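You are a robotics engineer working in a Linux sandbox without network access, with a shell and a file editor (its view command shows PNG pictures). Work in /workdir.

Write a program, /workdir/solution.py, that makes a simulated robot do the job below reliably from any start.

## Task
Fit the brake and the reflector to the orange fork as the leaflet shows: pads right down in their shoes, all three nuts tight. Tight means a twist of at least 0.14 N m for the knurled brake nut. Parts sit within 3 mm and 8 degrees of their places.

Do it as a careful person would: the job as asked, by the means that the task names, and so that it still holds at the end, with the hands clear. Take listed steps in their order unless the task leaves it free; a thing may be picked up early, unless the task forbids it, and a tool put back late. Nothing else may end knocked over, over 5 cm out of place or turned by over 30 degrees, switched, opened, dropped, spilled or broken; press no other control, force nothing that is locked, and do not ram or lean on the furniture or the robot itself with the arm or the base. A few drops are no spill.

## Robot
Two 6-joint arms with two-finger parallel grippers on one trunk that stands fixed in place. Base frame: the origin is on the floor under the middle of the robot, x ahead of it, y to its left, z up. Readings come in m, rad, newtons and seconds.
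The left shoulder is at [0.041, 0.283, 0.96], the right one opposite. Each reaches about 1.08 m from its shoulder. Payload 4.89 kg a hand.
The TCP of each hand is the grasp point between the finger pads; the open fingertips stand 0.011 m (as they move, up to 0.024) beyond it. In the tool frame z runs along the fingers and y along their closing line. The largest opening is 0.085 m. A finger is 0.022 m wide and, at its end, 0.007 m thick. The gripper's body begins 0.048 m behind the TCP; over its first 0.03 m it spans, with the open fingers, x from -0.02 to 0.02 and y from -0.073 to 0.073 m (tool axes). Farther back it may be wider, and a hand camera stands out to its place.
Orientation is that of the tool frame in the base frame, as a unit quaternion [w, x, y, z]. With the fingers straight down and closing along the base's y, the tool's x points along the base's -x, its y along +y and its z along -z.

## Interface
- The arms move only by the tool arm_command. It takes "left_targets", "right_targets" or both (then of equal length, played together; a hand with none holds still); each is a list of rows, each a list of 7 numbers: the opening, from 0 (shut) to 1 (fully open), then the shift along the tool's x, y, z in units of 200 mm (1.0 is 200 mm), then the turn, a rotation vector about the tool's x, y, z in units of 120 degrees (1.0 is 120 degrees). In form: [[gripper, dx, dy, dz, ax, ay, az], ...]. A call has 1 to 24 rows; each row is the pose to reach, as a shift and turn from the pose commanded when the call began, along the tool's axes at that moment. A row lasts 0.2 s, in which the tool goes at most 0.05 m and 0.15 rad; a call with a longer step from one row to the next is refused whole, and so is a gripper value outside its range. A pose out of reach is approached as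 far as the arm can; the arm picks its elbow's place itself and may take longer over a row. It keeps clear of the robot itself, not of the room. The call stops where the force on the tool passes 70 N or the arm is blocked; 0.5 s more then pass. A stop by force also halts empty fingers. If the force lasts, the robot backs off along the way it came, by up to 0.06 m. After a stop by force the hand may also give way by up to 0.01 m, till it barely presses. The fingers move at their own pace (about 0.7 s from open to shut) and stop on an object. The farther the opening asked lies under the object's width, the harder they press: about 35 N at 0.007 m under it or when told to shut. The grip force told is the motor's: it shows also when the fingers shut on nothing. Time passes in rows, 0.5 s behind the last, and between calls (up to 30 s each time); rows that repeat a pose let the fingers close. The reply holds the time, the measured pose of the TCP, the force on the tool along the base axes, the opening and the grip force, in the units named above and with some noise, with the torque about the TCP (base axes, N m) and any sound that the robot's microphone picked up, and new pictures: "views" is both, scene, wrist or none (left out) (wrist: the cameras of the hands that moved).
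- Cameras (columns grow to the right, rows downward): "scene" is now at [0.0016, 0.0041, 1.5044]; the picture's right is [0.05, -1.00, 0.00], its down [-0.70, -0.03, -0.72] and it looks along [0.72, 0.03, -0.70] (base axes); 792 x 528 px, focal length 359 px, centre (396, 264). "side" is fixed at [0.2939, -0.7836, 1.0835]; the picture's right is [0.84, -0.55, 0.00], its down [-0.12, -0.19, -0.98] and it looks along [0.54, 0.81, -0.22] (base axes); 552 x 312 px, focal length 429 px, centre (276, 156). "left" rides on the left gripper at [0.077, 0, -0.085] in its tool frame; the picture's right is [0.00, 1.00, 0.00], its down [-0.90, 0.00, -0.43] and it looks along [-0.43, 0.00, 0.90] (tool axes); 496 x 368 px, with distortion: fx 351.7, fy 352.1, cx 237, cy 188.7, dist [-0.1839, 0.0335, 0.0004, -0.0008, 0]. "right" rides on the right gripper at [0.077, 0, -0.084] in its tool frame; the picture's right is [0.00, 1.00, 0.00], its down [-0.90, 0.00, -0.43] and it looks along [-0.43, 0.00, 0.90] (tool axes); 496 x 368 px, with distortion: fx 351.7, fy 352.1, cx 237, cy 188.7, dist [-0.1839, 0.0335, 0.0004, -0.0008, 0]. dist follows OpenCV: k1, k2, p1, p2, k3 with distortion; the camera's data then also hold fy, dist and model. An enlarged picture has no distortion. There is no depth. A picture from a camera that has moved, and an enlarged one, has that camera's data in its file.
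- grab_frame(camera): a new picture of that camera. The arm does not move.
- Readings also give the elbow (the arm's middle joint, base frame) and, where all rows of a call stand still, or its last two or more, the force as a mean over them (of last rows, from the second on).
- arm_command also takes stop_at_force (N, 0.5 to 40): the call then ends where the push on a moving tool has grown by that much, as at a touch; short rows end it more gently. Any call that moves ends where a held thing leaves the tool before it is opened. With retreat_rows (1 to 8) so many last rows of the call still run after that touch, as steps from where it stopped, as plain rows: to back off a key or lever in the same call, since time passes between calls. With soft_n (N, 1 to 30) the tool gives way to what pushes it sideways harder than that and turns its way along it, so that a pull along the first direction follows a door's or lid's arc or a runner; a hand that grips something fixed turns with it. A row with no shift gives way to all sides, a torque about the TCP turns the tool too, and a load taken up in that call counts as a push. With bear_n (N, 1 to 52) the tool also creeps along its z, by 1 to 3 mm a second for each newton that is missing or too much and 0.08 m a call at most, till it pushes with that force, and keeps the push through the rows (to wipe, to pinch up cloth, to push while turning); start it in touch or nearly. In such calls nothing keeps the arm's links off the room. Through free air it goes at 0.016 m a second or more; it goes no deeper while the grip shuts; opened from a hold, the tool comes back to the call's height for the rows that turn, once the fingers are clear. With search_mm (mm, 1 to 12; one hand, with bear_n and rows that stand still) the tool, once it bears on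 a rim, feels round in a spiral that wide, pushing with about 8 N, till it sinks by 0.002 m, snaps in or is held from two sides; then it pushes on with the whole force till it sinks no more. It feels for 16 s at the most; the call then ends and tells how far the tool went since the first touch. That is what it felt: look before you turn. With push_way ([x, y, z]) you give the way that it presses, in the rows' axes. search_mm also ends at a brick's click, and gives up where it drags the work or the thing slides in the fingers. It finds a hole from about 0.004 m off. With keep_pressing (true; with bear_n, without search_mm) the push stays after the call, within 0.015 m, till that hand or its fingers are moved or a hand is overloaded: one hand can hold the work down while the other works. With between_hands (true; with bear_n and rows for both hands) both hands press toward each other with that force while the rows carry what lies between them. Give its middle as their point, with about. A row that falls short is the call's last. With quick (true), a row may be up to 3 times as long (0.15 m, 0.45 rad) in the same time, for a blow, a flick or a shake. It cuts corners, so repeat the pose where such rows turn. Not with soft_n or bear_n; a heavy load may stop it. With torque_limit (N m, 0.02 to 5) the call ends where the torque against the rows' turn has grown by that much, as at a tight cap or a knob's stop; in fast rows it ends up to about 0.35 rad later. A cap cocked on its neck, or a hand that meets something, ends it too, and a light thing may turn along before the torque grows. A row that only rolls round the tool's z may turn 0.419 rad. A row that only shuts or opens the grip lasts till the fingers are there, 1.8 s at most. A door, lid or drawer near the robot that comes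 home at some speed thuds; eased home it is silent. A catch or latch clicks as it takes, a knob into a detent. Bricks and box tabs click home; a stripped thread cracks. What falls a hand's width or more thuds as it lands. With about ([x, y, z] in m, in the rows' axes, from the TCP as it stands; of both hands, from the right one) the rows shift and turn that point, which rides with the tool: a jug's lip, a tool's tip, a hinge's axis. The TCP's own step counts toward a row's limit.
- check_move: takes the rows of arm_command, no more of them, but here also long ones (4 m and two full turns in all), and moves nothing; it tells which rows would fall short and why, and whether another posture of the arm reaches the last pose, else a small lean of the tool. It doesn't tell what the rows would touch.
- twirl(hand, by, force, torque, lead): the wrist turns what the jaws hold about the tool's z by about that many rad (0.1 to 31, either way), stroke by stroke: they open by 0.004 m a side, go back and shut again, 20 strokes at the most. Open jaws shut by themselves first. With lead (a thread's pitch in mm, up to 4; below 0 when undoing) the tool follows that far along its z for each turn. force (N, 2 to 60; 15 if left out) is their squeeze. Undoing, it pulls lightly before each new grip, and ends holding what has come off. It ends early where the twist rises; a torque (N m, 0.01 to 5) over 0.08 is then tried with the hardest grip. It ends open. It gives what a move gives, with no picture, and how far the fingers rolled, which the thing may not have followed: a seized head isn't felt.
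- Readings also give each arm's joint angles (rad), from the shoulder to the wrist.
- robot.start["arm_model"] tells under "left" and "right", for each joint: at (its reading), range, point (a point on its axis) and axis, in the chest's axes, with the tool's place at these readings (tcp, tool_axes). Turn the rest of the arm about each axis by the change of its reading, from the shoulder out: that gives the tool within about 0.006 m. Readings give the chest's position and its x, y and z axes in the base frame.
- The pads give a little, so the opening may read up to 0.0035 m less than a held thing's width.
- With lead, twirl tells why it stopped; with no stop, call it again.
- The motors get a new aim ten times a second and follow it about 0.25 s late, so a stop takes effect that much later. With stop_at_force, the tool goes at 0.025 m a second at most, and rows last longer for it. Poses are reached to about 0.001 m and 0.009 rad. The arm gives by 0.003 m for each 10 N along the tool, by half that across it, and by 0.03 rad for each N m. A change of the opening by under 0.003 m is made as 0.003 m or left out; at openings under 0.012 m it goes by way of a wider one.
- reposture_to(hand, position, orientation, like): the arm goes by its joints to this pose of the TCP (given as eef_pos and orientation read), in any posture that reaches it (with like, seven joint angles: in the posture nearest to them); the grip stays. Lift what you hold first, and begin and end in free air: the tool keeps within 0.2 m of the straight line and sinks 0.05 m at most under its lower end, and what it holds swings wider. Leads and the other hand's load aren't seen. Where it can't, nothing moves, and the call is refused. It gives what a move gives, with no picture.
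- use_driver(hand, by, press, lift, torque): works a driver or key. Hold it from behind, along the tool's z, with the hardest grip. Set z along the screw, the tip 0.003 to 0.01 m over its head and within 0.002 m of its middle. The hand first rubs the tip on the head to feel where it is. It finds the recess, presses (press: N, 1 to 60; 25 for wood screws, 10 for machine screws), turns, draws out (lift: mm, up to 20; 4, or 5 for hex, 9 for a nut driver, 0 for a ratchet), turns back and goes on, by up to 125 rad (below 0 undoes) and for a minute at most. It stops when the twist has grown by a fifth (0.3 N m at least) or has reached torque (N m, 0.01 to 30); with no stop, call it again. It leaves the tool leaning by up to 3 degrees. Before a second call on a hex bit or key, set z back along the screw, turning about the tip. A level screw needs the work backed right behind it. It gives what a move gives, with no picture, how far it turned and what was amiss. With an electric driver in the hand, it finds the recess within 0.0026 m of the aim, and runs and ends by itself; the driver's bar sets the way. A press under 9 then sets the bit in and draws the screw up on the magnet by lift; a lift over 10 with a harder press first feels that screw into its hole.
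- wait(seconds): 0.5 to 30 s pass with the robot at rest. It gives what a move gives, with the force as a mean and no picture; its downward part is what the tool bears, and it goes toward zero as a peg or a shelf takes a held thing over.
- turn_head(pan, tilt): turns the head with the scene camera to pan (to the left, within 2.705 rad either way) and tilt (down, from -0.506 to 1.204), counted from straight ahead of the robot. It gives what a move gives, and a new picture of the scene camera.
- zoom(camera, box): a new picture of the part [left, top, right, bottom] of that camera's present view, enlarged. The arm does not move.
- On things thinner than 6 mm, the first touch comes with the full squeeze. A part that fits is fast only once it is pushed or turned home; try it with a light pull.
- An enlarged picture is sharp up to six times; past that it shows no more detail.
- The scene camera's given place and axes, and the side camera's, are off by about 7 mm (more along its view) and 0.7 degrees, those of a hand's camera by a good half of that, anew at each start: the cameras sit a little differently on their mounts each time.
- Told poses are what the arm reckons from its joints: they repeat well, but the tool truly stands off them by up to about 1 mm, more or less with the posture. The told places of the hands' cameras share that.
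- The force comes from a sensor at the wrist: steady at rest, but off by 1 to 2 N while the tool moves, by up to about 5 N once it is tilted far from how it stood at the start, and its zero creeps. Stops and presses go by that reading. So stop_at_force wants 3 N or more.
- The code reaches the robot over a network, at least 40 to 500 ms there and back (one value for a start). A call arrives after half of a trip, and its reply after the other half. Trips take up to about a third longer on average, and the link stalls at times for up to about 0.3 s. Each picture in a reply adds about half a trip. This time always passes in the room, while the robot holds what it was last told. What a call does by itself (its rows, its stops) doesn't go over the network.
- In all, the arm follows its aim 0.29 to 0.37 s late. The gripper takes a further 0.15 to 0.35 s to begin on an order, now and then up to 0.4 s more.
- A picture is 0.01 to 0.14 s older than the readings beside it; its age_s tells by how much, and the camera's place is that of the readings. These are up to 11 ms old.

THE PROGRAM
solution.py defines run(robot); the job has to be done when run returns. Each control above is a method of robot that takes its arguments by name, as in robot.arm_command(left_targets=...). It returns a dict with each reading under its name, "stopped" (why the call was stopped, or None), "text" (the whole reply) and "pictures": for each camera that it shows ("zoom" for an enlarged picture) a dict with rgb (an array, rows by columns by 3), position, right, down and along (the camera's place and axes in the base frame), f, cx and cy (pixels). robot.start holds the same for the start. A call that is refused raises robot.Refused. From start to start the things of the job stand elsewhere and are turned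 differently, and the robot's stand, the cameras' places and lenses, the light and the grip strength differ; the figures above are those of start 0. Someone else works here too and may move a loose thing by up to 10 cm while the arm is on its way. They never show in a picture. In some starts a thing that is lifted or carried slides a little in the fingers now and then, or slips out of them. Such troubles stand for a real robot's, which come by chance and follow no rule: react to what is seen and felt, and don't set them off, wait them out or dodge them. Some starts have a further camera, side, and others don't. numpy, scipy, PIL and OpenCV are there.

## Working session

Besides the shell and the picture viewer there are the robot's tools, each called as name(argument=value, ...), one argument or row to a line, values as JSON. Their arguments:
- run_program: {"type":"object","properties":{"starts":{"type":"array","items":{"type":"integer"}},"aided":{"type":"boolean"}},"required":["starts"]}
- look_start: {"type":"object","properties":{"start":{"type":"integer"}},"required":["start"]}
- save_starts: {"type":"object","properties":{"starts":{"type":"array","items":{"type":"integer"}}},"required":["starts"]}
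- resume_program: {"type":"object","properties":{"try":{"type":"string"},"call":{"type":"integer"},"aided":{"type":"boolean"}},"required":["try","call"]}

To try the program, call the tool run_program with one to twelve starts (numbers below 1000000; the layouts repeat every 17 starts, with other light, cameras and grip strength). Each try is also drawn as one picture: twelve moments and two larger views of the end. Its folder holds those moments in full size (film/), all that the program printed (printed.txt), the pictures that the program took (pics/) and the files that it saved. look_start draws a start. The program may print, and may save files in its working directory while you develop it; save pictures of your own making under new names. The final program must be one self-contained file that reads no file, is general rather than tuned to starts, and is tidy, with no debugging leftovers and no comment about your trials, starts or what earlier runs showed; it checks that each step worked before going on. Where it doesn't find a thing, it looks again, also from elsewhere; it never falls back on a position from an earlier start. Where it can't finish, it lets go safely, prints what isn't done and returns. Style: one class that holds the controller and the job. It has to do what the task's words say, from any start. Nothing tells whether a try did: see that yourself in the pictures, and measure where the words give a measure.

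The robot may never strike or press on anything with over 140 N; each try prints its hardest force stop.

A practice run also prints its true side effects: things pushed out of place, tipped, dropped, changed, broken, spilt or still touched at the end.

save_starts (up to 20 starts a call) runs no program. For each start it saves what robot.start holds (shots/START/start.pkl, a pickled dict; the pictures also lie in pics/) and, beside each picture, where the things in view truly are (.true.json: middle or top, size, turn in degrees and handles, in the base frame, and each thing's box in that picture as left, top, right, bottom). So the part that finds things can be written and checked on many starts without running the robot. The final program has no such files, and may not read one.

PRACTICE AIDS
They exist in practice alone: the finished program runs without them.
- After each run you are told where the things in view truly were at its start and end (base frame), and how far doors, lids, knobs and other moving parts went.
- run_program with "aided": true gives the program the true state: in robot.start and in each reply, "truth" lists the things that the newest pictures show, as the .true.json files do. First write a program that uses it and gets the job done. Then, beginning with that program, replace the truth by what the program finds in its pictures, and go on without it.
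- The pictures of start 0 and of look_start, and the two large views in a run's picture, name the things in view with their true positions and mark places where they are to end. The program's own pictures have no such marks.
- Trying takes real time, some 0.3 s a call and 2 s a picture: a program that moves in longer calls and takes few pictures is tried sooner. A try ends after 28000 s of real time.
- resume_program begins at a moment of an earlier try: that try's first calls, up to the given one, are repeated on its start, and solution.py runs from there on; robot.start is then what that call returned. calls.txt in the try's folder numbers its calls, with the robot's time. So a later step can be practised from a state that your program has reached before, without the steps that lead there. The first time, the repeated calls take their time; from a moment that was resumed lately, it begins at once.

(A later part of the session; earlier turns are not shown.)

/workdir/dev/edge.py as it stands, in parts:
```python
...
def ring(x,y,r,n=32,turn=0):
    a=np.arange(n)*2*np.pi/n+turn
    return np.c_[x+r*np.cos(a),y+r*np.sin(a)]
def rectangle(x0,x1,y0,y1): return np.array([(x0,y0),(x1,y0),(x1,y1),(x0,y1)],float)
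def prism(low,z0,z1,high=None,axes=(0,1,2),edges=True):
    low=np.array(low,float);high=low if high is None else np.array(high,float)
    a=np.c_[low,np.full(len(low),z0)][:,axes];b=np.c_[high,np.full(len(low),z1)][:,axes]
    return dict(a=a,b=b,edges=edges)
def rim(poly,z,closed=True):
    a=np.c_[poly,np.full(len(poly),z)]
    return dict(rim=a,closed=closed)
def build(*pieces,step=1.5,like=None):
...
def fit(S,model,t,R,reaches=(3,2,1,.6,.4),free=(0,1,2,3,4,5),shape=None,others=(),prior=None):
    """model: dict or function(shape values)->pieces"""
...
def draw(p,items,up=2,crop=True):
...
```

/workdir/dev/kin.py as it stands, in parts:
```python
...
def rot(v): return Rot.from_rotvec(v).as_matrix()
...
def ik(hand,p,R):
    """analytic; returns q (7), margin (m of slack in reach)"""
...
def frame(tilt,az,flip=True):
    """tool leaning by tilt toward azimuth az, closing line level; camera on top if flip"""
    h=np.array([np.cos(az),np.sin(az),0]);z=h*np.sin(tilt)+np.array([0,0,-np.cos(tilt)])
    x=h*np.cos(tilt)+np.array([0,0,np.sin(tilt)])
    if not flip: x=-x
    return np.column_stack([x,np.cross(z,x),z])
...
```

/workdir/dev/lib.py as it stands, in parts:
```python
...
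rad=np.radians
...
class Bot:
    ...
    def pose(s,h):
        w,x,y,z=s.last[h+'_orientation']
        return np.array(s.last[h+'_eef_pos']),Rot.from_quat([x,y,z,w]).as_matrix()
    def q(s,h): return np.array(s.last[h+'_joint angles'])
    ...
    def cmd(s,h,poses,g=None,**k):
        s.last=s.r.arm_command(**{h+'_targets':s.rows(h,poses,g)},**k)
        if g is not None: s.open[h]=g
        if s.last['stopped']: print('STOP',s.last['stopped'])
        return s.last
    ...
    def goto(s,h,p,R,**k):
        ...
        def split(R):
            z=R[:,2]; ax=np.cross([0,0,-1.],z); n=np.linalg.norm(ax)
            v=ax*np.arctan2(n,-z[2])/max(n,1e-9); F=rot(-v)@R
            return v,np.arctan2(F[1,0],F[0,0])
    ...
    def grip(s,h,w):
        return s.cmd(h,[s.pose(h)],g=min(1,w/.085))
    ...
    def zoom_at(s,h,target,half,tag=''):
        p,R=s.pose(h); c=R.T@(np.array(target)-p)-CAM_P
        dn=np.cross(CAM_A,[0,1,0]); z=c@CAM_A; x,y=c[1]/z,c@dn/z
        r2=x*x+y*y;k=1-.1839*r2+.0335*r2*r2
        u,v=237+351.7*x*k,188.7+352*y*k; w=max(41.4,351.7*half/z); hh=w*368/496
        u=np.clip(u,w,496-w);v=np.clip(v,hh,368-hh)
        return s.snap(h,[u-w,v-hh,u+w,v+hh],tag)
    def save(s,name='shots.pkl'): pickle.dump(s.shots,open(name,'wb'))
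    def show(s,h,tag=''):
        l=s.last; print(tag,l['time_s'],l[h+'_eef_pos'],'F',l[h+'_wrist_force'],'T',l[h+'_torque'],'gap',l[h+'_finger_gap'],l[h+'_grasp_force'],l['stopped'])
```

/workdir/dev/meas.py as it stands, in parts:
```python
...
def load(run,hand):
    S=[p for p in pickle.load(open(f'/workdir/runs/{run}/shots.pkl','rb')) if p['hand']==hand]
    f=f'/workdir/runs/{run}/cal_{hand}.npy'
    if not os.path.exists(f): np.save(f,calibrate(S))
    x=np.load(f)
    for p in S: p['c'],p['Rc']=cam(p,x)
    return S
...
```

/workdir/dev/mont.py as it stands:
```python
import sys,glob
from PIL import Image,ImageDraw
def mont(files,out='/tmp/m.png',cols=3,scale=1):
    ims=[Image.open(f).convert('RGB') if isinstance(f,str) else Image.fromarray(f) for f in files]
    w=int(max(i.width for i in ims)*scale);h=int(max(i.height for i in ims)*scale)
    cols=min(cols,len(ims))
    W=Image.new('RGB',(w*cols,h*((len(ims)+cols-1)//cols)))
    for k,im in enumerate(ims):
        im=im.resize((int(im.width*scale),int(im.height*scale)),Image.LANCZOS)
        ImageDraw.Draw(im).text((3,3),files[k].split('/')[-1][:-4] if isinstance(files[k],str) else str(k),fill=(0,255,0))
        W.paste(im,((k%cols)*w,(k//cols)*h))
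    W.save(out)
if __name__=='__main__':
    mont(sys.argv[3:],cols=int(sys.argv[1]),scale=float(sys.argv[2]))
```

View /tmp/m.png

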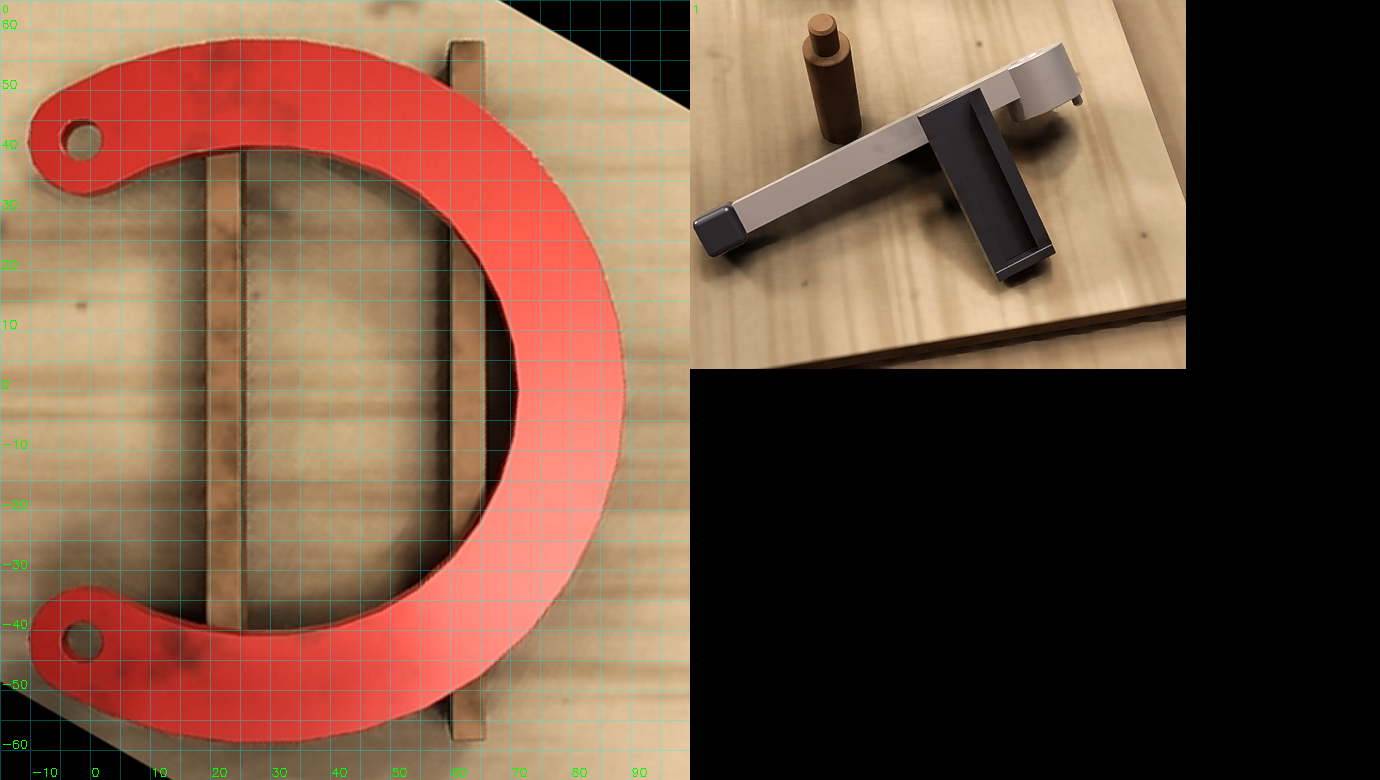

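```bash
cd /workdir/dev; cat > shapes1.py <<'E'
from meas import *
from edge import *
L=load('006_start0','left');R=load('006_start0','right')
K=rot([0,0,-np.pi/2]);O=np.array([.885,-.035,.739])
def kit(x,y,z=0): return O+K@[x/1000,y/1000,z/1000]
out=[]
def go(name,tags,f,x0,t,R0=K,free=(0,1,2),reaches=(2.5,1.5,1,.6,.4,.4),show=2,src=None):
    S=[p for p in (src or L+R) if p['tag'] in tags]
    t,Rr,_,g=fit(S,build(*f(np.array(x0,float))),t,R0,free=free,reaches=reaches[:3])
    t,Rr,x,g=fit(S,f,t,Rr,shape=x0,free=free,reaches=reaches[1:])
    print(name,np.round(K.T@(t-O)*1000,2),np.round(x,2).tolist(),g)
    for p in S[-show:]: out.append(draw(p,[(build(*f(x)),t,Rr)]))
    return t,Rr,x
if __name__=='__main__':
    def boss(x): return [prism(rectangle(x[0],x[1],-x[2],x[2]),x[3],0),prism(ring(0,0,x[4]),0,x[5]),prism(ring(0,0,x[6]),x[5],x[7]),prism(ring(0,0,x[6]),x[7],x[8],ring(0,0,x[9])),rim(rectangle(x[10],x[11],-x[12],x[12]),0)]
    b0=[-13,12,11,-5,4,13.5,3,41,43,2,-11,-7.3,2]
    go('near',['near'],boss,b0,kit(-1.8,-41,66));go('far',['far'],boss,b0,kit(-1.8,43,66))
    def crown(x): return [prism(rectangle(x[0],x[1],-x[2],x[2]),-8,0),prism(ring(0,0,x[3]),0,x[4]),prism(ring(0,0,x[3]),x[4],x[5],ring(0,0,x[6])),prism(ring(x[7],0,x[8]),0,x[9])]
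    go('crown',['crown'],crown,[-10,51,9,3,11.5,13,2,19,2.4,6],kit(133.5,.4,68))
    def ann(x): return [prism(ring(0,0,x[0]),-x[1],0),rim(ring(0,0,x[2]),0)]
    go('washer',['washer'],ann,[9,2,4],kit(-65,-185,14),show=1);go('sleeve',['sleeve'],ann,[7,12,4],kit(-65,-130,24),show=1);go('nut',['nut'],ann,[9,10,4],kit(50,-160,22),show=1)
    def pad(x):
        lo=[(-x[0],-x[2]),(x[0],-x[2]),(x[1],x[2]),(-x[1],x[2])];hi=[(-x[3],-x[5]),(x[3],-x[5]),(x[4],x[5]),(-x[4],x[5])]
        return [prism(lo,-48,-x[6]),prism(lo,-x[6],0,hi)]
    go('pad',['pad1'],pad,[6.2,4.2,4,5.2,3.4,3.2,2.5],kit(-165,-175,60),show=1)
    go('pad',['pad2'],pad,[6.2,4.2,4,5.2,3.4,3.2,2.5],kit(-120,-175,60),show=1)
    def refl(x): return [prism(rectangle(x[0],x[1]+1,-x[2],x[2]),-x[3],0),prism(rectangle(x[1],x[4],-x[5],x[5]),x[6],x[7]),rim(ring(0,0,x[8]),0),rim(ring(x[9],0,x[10]),0),rim(rectangle(x[11],x[12],-x[13],x[13]),x[14])]
    go('refl',['refl'],refl,[-9,28,9,2,64,26,-3,5,3.5,19,3,30,62,24,7],kit(329.7,.4,13.3))
    def rest(x): return [prism(ring(0,0,x[0]),0,x[1]),prism(ring(0,0,x[2]),x[1],x[3]),prism(rectangle(x[4],x[5],x[6],x[7]),0,x[8])]
    go('rest',['rest'],rest,[6,41,3.7,50,69,80,-17,13,47],kit(235.2,-134,0),show=1)
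    mont(out,cols=6,scale=.6)
E
time python3 shapes1.py
```

```text
near [ -1.75 -40.89  65.85] [-13.95, 11.56, 10.7, -7.78, 3.99, 15.59, 2.93, 41.06, 42.96, 1.99, -11.29, -7.02, 2.08] [0.87 0.97 0.95]
far [-1.91 42.92 65.18] [-13.93, 11.75, 10.82, -4.52, 4.0, 15.75, 2.96, 41.49, 43.19, 1.98, -11.06, -6.98, 2.0] [0.79 0.94 1.  ]
crown [133.72   0.28  68.27] [-9.93, 51.91, 9.32, 3.0, 12.23, 13.34, 2.02, 19.0, 2.49, 5.34] [0.94 0.85 0.88]
washer [ -66.35 -184.     13.45] [8.72, 2.27, 3.94] [0.92 0.94 0.98]
sleeve [ -66.42 -129.04   23.31] [6.87, 12.03, 3.93] [0.94 0.94 1.  ]
nut [  48.63 -158.9    21.31] [8.79, 10.07, 3.95] [1.   0.97]
pad [-166.17 -174.13   59.38] [6.01, 3.81, 3.92, 4.81, 2.51, 3.05, 1.93] [0.95 0.81 0.92]
pad [-121.21 -174.1    59.44] [6.01, 3.77, 3.94, 4.82, 2.58, 3.06, 2.03] [0.97 1.   0.92]
refl [3.2983e+02 2.6000e-01 1.3160e+01] [-8.84, 28.02, 8.85, 2.64, 63.86, 25.89, -1.09, 1.94, 3.47, 18.95, 2.9, 30.39, 61.42, 23.54, 7.11] [0.97 0.89 0.96]
rest [ 236.12 -135.17    1.15] [5.43, 41.93, 3.98, 49.82, 68.75, 80.46, -14.64, 14.82, 46.54] [0.83 0.77]
real	0m4.797s
user	0m6.086s
sys	0m0.284s
```

View /tmp/m.png

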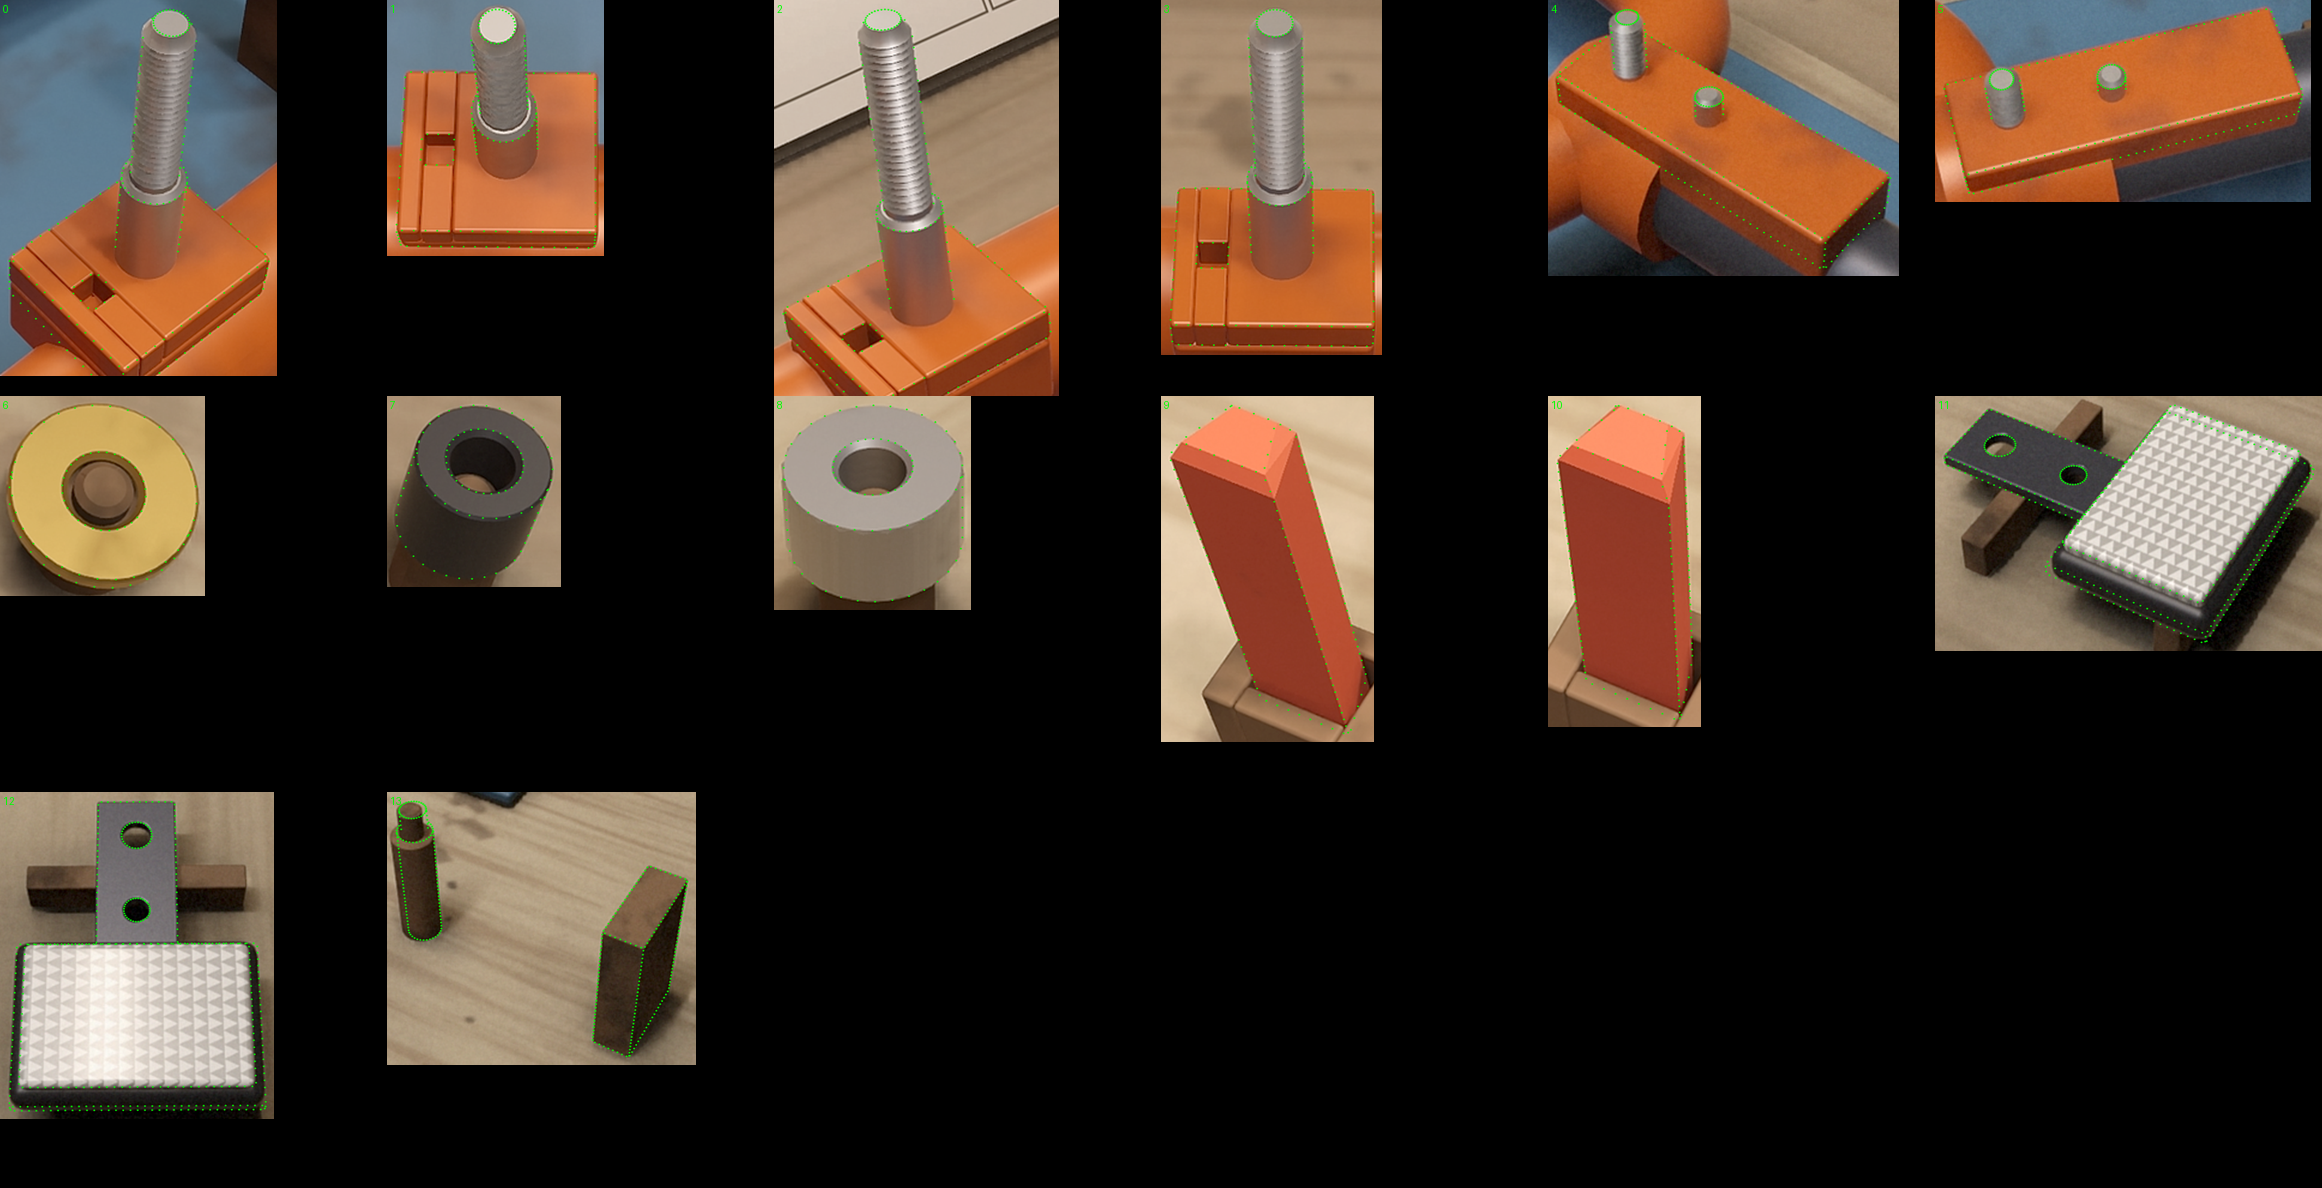

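```bash
cd /workdir/dev; cat > shapes2.py <<'E'
from meas import *
from edge import *
from scipy.spatial.transform import Rotation as Rot
names='hubr hubh hole w0 kx ki ko tx ti to barh sx0 sx1 sb sf stop sbot chb chw0 chw1 floor boltr boltz nx0 nx1 ny nz0 nz1 pinx pinr pinz a b c d e f'.split()
X0=dict(hubr=11,hubh=16,hole=5,w0=8,kx=42,ki=5.5,ko=-7.5,tx=102,ti=8,to=0,barh=9,sx0=21,sx1=39,sb=16,sf=23.5,stop=0,sbot=-50,chb=18.5,chw0=6.3,chw1=5,floor=2,boltr=3,boltz=-5,nx0=25,nx1=35,ny=-13.5,nz0=-9.5,nz1=0,pinx=-9,pinr=1.2,pinz=-20)
def arm(s,v):
    g=dict(zip(names,v));globals().update({'_'+k:x for k,x in g.items()})
    m=lambda P:np.array(P,float)*[1,s]
    pc=[prism(ring(0,0,_hubr),-_hubh,0),rim(ring(0,0,_hole),0),
        prism(m([(0,-_w0),(_kx,_ko),(_kx,_ki),(0,_w0)]),-_barh,0),prism(m([(_kx,_ko),(_tx,_to),(_tx,_ti),(_kx,_ki)]),-_barh,0),
        prism(m(rectangle(_sx0,_sx1,_sb,_chb)),_sbot,_stop),
        prism(m([(_sx0,_chb),(30-_chw0,_chb),(30-_chw1,_sf),(_sx0,_sf)]),_sbot,_stop),prism(m([(_sx1,_chb),(30+_chw0,_chb),(30+_chw1,_sf),(_sx1,_sf)]),_sbot,_stop),
        prism(m(rectangle(_sx0,_sx1,_sb,_sf)),_sbot-_floor,_sbot),
        prism(ring(30,_boltz,_boltr,16),s*4,s*_sb,axes=(0,2,1)),prism(m(rectangle(_nx0,_nx1,_ny,-6)),_nz0,_nz1),
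        prism(ring(_pinx,0,_pinr,16),_pinz,-_hubh)]
    if s<0: pc.append(prism(m(ring(_a,_b,_c,6,np.pi/6)),0,_d))
    else: pc.append(prism(m(rectangle(_a,_b,_c,_d)),_e,_f))
    return pc
def x0(s): return np.array([X0[n] for n in names[:-6]]+([97,4,5.8,5,0,0] if s<0 else [97,109,-1.5,9.5,-10.5,1.5]))
if __name__=='__main__':
    import json
    out=[]
    for run,hand,tag,s,start in [('005_start12','right','clamp brake arm',-1,12),('006_start0','left','cradle',1,0),('005_start3','right','clamp brake arm',-1,3),('005_start7','left','cradle brake arm',1,7),('005_start2','right','clamp brake arm',-1,2),('005_start4','left','cradle brake arm',1,4)]:
        S=[p for p in load(run,hand) if p['tag']==tag]
        tr=[t for t in json.load(open(f'../shots/{start}/pics/000_scene.true.json'))['things'] if t['name'][:5]==tag[:5]][0]
        m=build(*arm(s,x0(s)));best=None
        for pitch in(-10,0,10):
            R=Rot.from_euler('ZYX',[tr['yaw'],pitch,s*tr['tilt']],degrees=True).as_matrix()
            t=np.array(tr['centre'])-R@[.047,s*.005,-.025]
            r=fit(S,m,t,R,reaches=(8,5,3,2,1))
            if best is None or r[3].mean()>best[3].mean(): best=r
        t,R,x,g=fit(S,lambda v:arm(s,v),best[0],best[1],shape=x0(s),reaches=(2,1.5,1,.7,.5))
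        print(run,g,np.round(Rot.from_matrix(R).as_euler('ZYX',degrees=True),1));print(' '.join(f'{n}={v:.1f}' for n,v in zip(names,x)))
        for p in (S[0],S[2]): out.append(draw(p,[(build(*arm(s,x)),t,R)]))
    mont(out[:8],cols=4,scale=.65)
E
time python3 shapes2.py
```

```text
005_start12 [0.92 0.78 0.83 0.73 0.88] [-128.5   -1.9    2. ]
hubr=11.3 hubh=16.5 hole=5.1 w0=8.4 kx=42.3 ki=5.4 ko=-7.8 tx=101.5 ti=7.2 to=0.0 barh=8.4 sx0=21.0 sx1=39.3 sb=15.6 sf=23.6 stop=-0.0 sbot=-50.4 chb=18.3 chw0=7.9 chw1=4.7 floor=0.2 boltr=3.0 boltz=-5.7 nx0=26.0 nx1=34.0 ny=-14.1 nz0=-10.8 nz1=-0.3 pinx=-4.2 pinr=7.8 pinz=-15.0 a=97.1 b=3.8 c=5.6 d=3.7 e=0.0 f=0.0
006_start0 [0.89 0.91 0.83 0.65 0.91] [16.1  8.2 54.4]
hubr=11.6 hubh=15.6 hole=4.6 w0=8.3 kx=40.4 ki=5.6 ko=-7.6 tx=102.5 ti=8.5 to=1.4 barh=9.1 sx0=21.1 sx1=39.0 sb=16.4 sf=24.1 stop=0.1 sbot=-50.4 chb=19.5 chw0=7.8 chw1=4.9 floor=-0.0 boltr=3.1 boltz=-6.4 nx0=25.3 nx1=33.9 ny=-13.9 nz0=-11.5 nz1=-0.8 pinx=-8.8 pinr=1.5 pinz=-19.2 a=95.9 b=107.5 c=-0.3 d=11.5 e=-10.6 f=0.1
005_start3 [0.87 0.85 0.9  0.83 0.93] [-99.4   4.2 -43.6]
hubr=11.7 hubh=15.4 hole=4.0 w0=8.5 kx=41.4 ki=6.2 ko=-7.3 tx=103.0 ti=9.7 to=2.5 barh=9.1 sx0=20.9 sx1=39.1 sb=16.4 sf=24.4 stop=0.0 sbot=-50.9 chb=19.6 chw0=7.8 chw1=5.0 floor=0.0 boltr=3.1 boltz=-4.9 nx0=25.7 nx1=34.9 ny=-13.7 nz0=-11.6 nz1=-0.8 pinx=-1.4 pinr=9.8 pinz=-16.6 a=97.9 b=6.1 c=5.8 d=3.8 e=0.0 f=0.0
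005_start7 [0.78 0.73 0.83 0.39 0.83] [122.5   0.8  -4.9]
hubr=11.4 hubh=15.8 hole=4.8 w0=8.5 kx=41.6 ki=5.8 ko=-7.6 tx=101.6 ti=8.0 to=0.8 barh=7.8 sx0=21.2 sx1=39.1 sb=15.7 sf=23.5 stop=0.2 sbot=-49.8 chb=18.6 chw0=7.4 chw1=4.8 floor=-0.0 boltr=3.1 boltz=-4.6 nx0=25.7 nx1=33.8 ny=-13.9 nz0=-9.4 nz1=0.2 pinx=-7.9 pinr=3.1 pinz=-16.9 a=96.2 b=107.4 c=-0.7 d=10.8 e=-8.8 f=1.8
005_start2 [0.91 0.91 0.86 0.89 0.88] [ 48.5  -1.5 -62.7]
hubr=11.6 hubh=15.8 hole=5.1 w0=8.4 kx=41.9 ki=6.1 ko=-7.1 tx=102.6 ti=9.4 to=2.4 barh=9.2 sx0=21.0 sx1=39.1 sb=16.3 sf=24.1 stop=0.0 sbot=-48.8 chb=19.7 chw0=6.6 chw1=5.0 floor=2.3 boltr=3.1 boltz=-5.7 nx0=25.8 nx1=34.8 ny=-13.6 nz0=-9.4 nz1=-0.8 pinx=-9.1 pinr=1.4 pinz=-19.3 a=97.6 b=5.8 c=5.7 d=3.8 e=0.0 f=0.0
005_start4 [0.95 0.92 0.94 0.77 0.94] [-131.9   15.9   54.6]
hubr=11.3 hubh=16.1 hole=5.2 w0=8.3 kx=42.4 ki=6.3 ko=-6.7 tx=99.8 ti=9.6 to=2.3 barh=9.2 sx0=21.0 sx1=39.1 sb=16.4 sf=24.1 stop=-0.2 sbot=-50.9 chb=18.8 chw0=7.3 chw1=5.0 floor=-0.0 boltr=3.0 boltz=-4.8 nx0=25.6 nx1=34.1 ny=-12.5 nz0=-9.4 nz1=-0.2 pinx=-8.8 pinr=0.6 pinz=-20.1 a=96.5 b=107.8 c=0.9 d=12.9 e=-10.3 f=0.1
real	0m24.756s
user	0m45.463s
sys	0m0.128s
```

View /tmp/m.png

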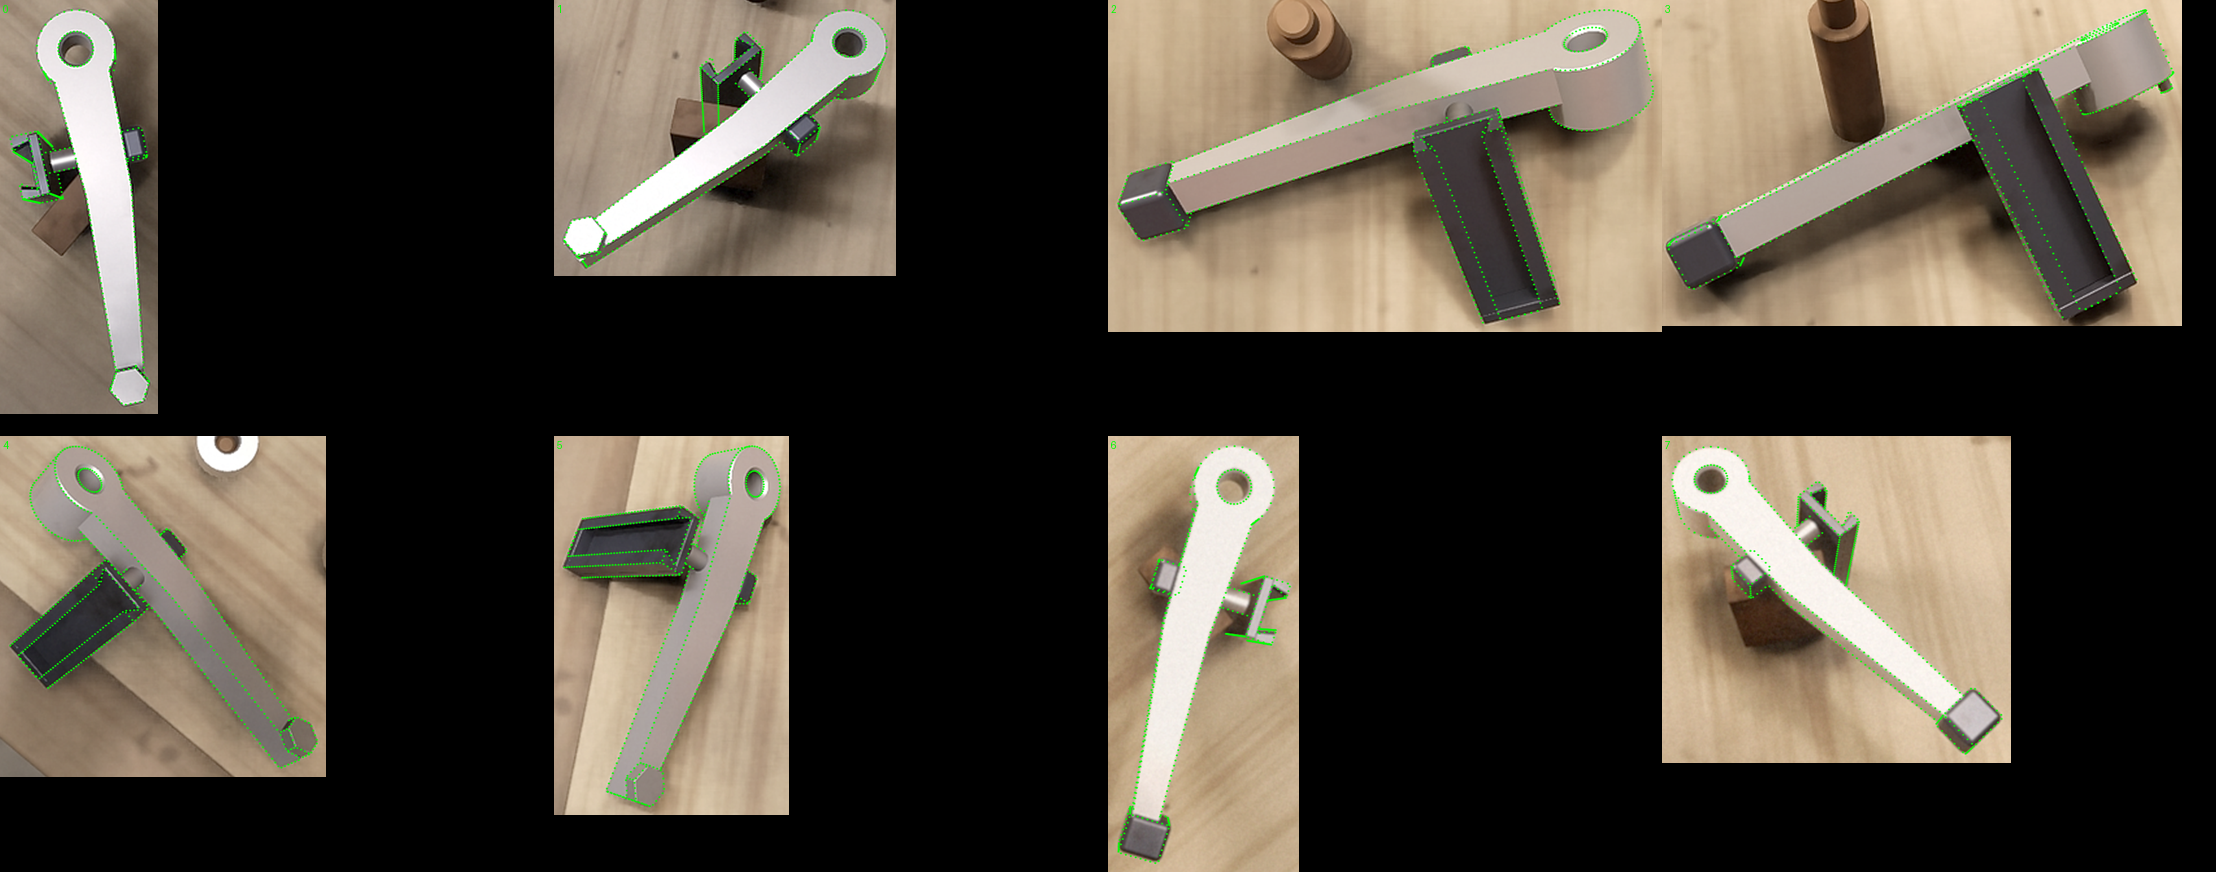

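```bash
cd /workdir
cat > solution.py <<'E'
import sys; sys.path.insert(0,'/workdir/dev')
from lib import *
def run(robot):
    b=Bot(robot);h='left'
    R=frame(rad(45),rad(-35))
    b.goto(h,(.72,.23,.85),R)
    for w in(.085,.05,.03,.018,.008,0):
        b.grip(h,w);b.show(h,w)
        p,R1=b.pose(h)
        pic=b.zoom_at(h,p+R1@[0,0,.008],max(.03,w/2+.02),'finger');pic['gap']=b.last[h+'_finger_gap']
    b.grip(h,.03)
    for tgt in [(.85,.1,.9),(.85,.101,.9),(.85,.1013,.9),(.8505,.1013,.9),(.8505,.1013,.899),(.99,.02,.9),(.99,.02,.88),(1.02,.02,.88)]:
        tgt=np.array(tgt)
        b.goto(h,tgt,R)
        for i in range(3):
            p,R1=b.pose(h);print(np.round((p-tgt)*1000,1),np.round(Rot.from_matrix(R1@R.T).as_rotvec()*1000,1),b.last[h+'_wrist_force'],b.last[h+'_torque'],end=' | ')
            if i==0: b.last=robot.wait(seconds=.5)
            if i==1: b.cmd(h,[(tgt,R)])
        print()
    print(b.last['text'])
    b.save()
E
```

```text
(no output)
```

run_program(
  starts=[0],
  aided=true,
)

```text
start 0: the program ran to its end; ended at 51 s after 39 calls; force stops 0; side effects: none; picture: runs/007_start0/film.png
truly, at the start (base frame, m): cradle brake arm middle [0.73, 0.344, 0.743], turned 16.0 degrees; clamp brake arm middle [0.689, -0.214, 0.745], turned -92.0 degrees; brake pad middle [0.71, 0.13, 0.769], turned -90.0 degrees; boss washer middle [0.7, 0.03, 0.752], turned -90.0 degrees; booster sleeve middle [0.755, 0.03, 0.757], turned -90.0 degrees; brake pad middle [0.71, 0.085, 0.769], turned -90.0 degrees; boss washer middle [0.7, -0.018, 0.752], turned -90.0 degrees; booster sleeve middle [0.755, -0.018, 0.757], turned -90.0 degrees; brake booster middle [0.885, 0.309, 0.753], turned -90.0 degrees; white reflector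 middle [0.885, -0.393, 0.754], turned -90.0 degrees; knurled brake nut middle [0.725, -0.085, 0.756], turned -90.0 degrees; knurled brake nut middle [0.725, -0.135, 0.756], turned -90.0 degrees; knurled brake nut middle [0.726, -0.185, 0.756], turned -83.0 degrees
truly, at the end (base frame, m): cradle brake arm middle [0.73, 0.344, 0.743], turned 16.0 degrees; clamp brake arm middle [0.689, -0.214, 0.745], turned -92.0 degrees; brake pad middle [0.71, 0.13, 0.769], turned -90.0 degrees; boss washer middle [0.7, 0.03, 0.752], turned -90.0 degrees; booster sleeve middle [0.755, 0.03, 0.757], turned -90.0 degrees; brake pad middle [0.71, 0.085, 0.769], turned -90.0 degrees; boss washer middle [0.7, -0.018, 0.752], turned -90.0 degrees; booster sleeve middle [0.755, -0.018, 0.757], turned -90.0 degrees; brake booster middle [0.885, 0.309, 0.753], turned -90.0 degrees; white reflector middle [0.885, -0.393, 0.754], turned -90.0 degrees; knurled brake nut middle [0.725, -0.085, 0.756], turned -90.0 degrees; knurled brake nut middle [0.725, -0.135, 0.756], turned -90.0 degrees; knurled brake nut middle [0.726, -0.185, 0.756], turned -83.0 degrees; leaflet middle [1.146, -0.08, 0.863], turned -90.0 degrees; fork jig middle [0.885, -0.038, 0.793], turned -90.0 degrees; brake board middle [0.81, -0.035, 0.759], turned -90.0 degrees
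0.3 2.5 1.8] [1.4, -0.6, 0.6] [0.06, 0.22, -0.05] | [0.3 0.4 0.2] [ 0.7 -2.3  2.4] [1.4, -0.7, 0.7] [0.07, 0.21, -0.04] | [-0.6  0.4  0.3] [ 0.7 -2.3  2.4] [1.9, -1.0, 0.9] [0.13, 0.27, -0.04] | 
[ 0.5 -0.6  0.5] [ 0.7 -2.3  2.4] [1.4, -1.2, 0.7] [0.13, 0.2, 0.01] | [ 0.5 -0.6  0.5] [ 0.7 -2.3  2.4] [1.6, -1.3, 0.7] [0.15, 0.22, 0.01] | [-0.6  0.4 -0.7] [-1.9  6.3 -6.7] [1.9, -0.9, 0.5] [0.1, 0.23, -0.03] | 
[0.2 0.  0.4] [-1.1 -1.8  1.7] [1.4, -1.2, 0.6] [0.13, 0.2, 0.0] | [0.2 0.  0.5] [ 0.7 -2.3  2.4] [1.6, -1.1, 0.6] [0.12, 0.22, 0.0] | [ 0.4  0.2 -0.7] [ 0.7 -2.3  2.4] [1.8, -1.0, 0.7] [0.12, 0.24, -0.03] | 
[-0.3  0.1  0.5] [ 0.7 -2.3  2.4] [1.7, -1.1, 0.9] [0.14, 0.24, -0.02] | [-0.3  0.1  0.4] [ 0.7 -2.3  2.4] [1.5, -1.3, 0.9] [0.16, 0.23, 0.01] | [-0.2  0.1  0.5] [-1.9  6.3 -6.7] [1.5, -1.3, 1.0] [0.17, 0.24, 0.0] | 
[-0.3 -0.7 -0.6] [-1.1 -1.8  1.7] [1.3, -1.5, 1.2] [0.19, 0.23, 0.04] | [-0.2 -0.6 -0.4] [ 0.7 -2.3  2.4] [1.7, -1.6, 1.2] [0.21, 0.27, 0.02] | [-0.2 -0.6 -0.4] [ 0.7 -2.3  2.4] [1.3, -1.6, 1.2] [0.21, 0.24, 0.05] | 
[0.3 0.4 0. ] [1.4 6.  1.3] [2.1, -1.3, 0.2] [0.11, 0.24, -0.04] | [ 0.4  0.5 -0.2] [-0.9  4.8  0.8] [1.8, -1.4, 0.6] [0.14, 0.25, -0.01] | [ 0.5 -0.5 -0.1] [ 0.   3.7 -7.5] [1.7, -1.3, 0.4] [0.12, 0.23, 0.0] | 
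[-0.9 -0.1  0.3] [-0.6 -6.6  2.3] [1.5, -1.0, 1.4] [0.15, 0.29, 0.0] | [-0.9  0.2  0.1] [-0.6 -6.6  2.3] [1.5, -1.3, 1.7] [0.21, 0.3, 0.02] | [0.3 0.6 0.1] [0.8 4.3 1.5] [1.7, -1.1, 1.5] [0.17, 0.3, -0.01] | 
[ 0.  -0.8  0.3] [2.5 1.  0.2] [1.5, -1.5, 1.3] [0.2, 0.25, 0.02] | [ 0.1 -0.6  0.2] [ 1.4 -2.5  0.6] [1.3, -1.5, 1.2] [0.2, 0.23, 0.03] | [0.1 0.4 0. ] [ 1.4 -2.5  0.6] [1.8, -1.5, 1.2] [0.2, 0.28, 0.0] | 
time_s: 50.8
left_eef_pos: [1.0201, 0.0204, 0.88]
left_orientation: [0.114, 0.881, -0.278, 0.366]
left_wrist_force: [1.8, -1.5, 1.2]
left_torque: [0.2, 0.28, 0.0]
left_finger_gap: 0.03
left_grasp_force: 0.1
left_joint angles: [0.199, 1.292, 0.0, 0.518, 2.555, 1.286, 2.841]
left_elbow: [0.459, 0.332, 1.0769]
right_eef_pos: [0.5721, -0.3194, 1.0655]
right_orientation: [0.001, -0.001, 1.0, 0.0]
right_wrist_force: [0.3, -0.1, -0.6]
right_torque: [0.03, 0.06, 0.01]
right_finger_gap: 0.0852
right_grasp_force: 0.0
right_joint angles: [-0.066, 0.047, 0.0, 1.723, 1.77, 1.571, -0.066]
right_elbow: [0.0799, -0.414, 1.3852]
left joints allow a turn about the tool's z of: [5.76, -0.175]
chest position: [0.0, -0.0001, 0.9599]
chest axes: [[1.0, 0.0, 0.0], [0.0, 1.0, 0.0], [0.0, 0.0, 1.0]]
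head pan, tilt: [0.045, 0.773]
```

```bash
cd /workdir; head -6 runs/007_start0/printed.txt; cd dev; python3 - <<'E'
from meas import *
import shutil; shutil.copy('../runs/006_start0/cal_left.npy','../runs/007_start0/')
S=load('007_start0','left')
for p in S: print(np.round(p['R'].T@(np.array(p['position'])-p['tcp'])*1000,2),np.round(p['R'].T@p['along'],4))
mont([(255*(p['rgb']/255.)**.6).astype('u1') for p in S],cols=3,scale=.8)
E
cd ..; cat > solution.py <<'E'
import sys; sys.path.insert(0,'/workdir/dev')
from lib import *
def run(robot):
    b=Bot(robot);h='left'
    R=frame(rad(45),rad(-35)); tgt=np.array([.93,.02,.9])
    b.goto(h,tgt,R); c=np.zeros(3)
    for d in [(0,0,0)]+[(.3,0,0)]*4+[(-.3,0,0)]*5+[(0,.3,0)]*4+[(0,-.3,0)]*4+[(0,0,-1)]*4+[(0,0,0)]*2+[(0,0,5),(0,0,-5)]*2:
        d=np.array(d)/1000;c+=d
        b.last=robot.arm_command(left_targets=[[1,*(R.T@d/.2),0,0,0]])
        p,R1=b.pose(h);q=b.q(h)[[0,1,3,4,5,6]]; qi=ik(h,tgt+c,R)[0][[0,1,3,4,5,6]]
        print(d*1000,np.round((p-tgt-c)*1000,1),np.round((q-qi)*1000).astype(int))
E
```

```text
0.085 8.0 [0.7201, 0.2303, 0.8493] F [1.9, -1.1, 0.8] T [0.13, 0.27, -0.01] gap 0.0852 0.0 None
0.05 10.0 [0.7201, 0.2302, 0.8493] F [1.6, -1.1, 0.9] T [0.13, 0.27, -0.01] gap 0.0504 0.1 None
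0.03 12.0 [0.7201, 0.2302, 0.8493] F [1.6, -0.8, 0.8] T [0.09, 0.25, -0.02] gap 0.0304 0.0 None
0.018 14.1 [0.7201, 0.2302, 0.8493] F [1.7, -1.1, 1.1] T [0.14, 0.27, -0.01] gap 0.0184 0.1 None
0.008 16.1 [0.7201, 0.2302, 0.8493] F [2.0, -0.9, 1.1] T [0.13, 0.31, -0.04] gap 0.0089 0.1 None
0 18.1 [0.7201, 0.2302, 0.8493] F [1.9, -0.9, 0.8] T [0.12, 0.27, -0.03] gap 0.0 28.2 None
[ 76.82  -0.97 -83.38] [-0.4304  0.001   0.9026]
[ 76.79  -1.   -83.55] [-0.4304  0.001   0.9026]
[ 76.79  -1.   -83.55] [-0.4304  0.001   0.9026]
[ 76.79  -1.   -83.55] [-0.4304  0.001   0.9026]
[ 76.79  -1.   -83.55] [-0.4304  0.001   0.9026]
[ 76.79  -1.   -83.55] [-0.4304  0.001   0.9026]
```

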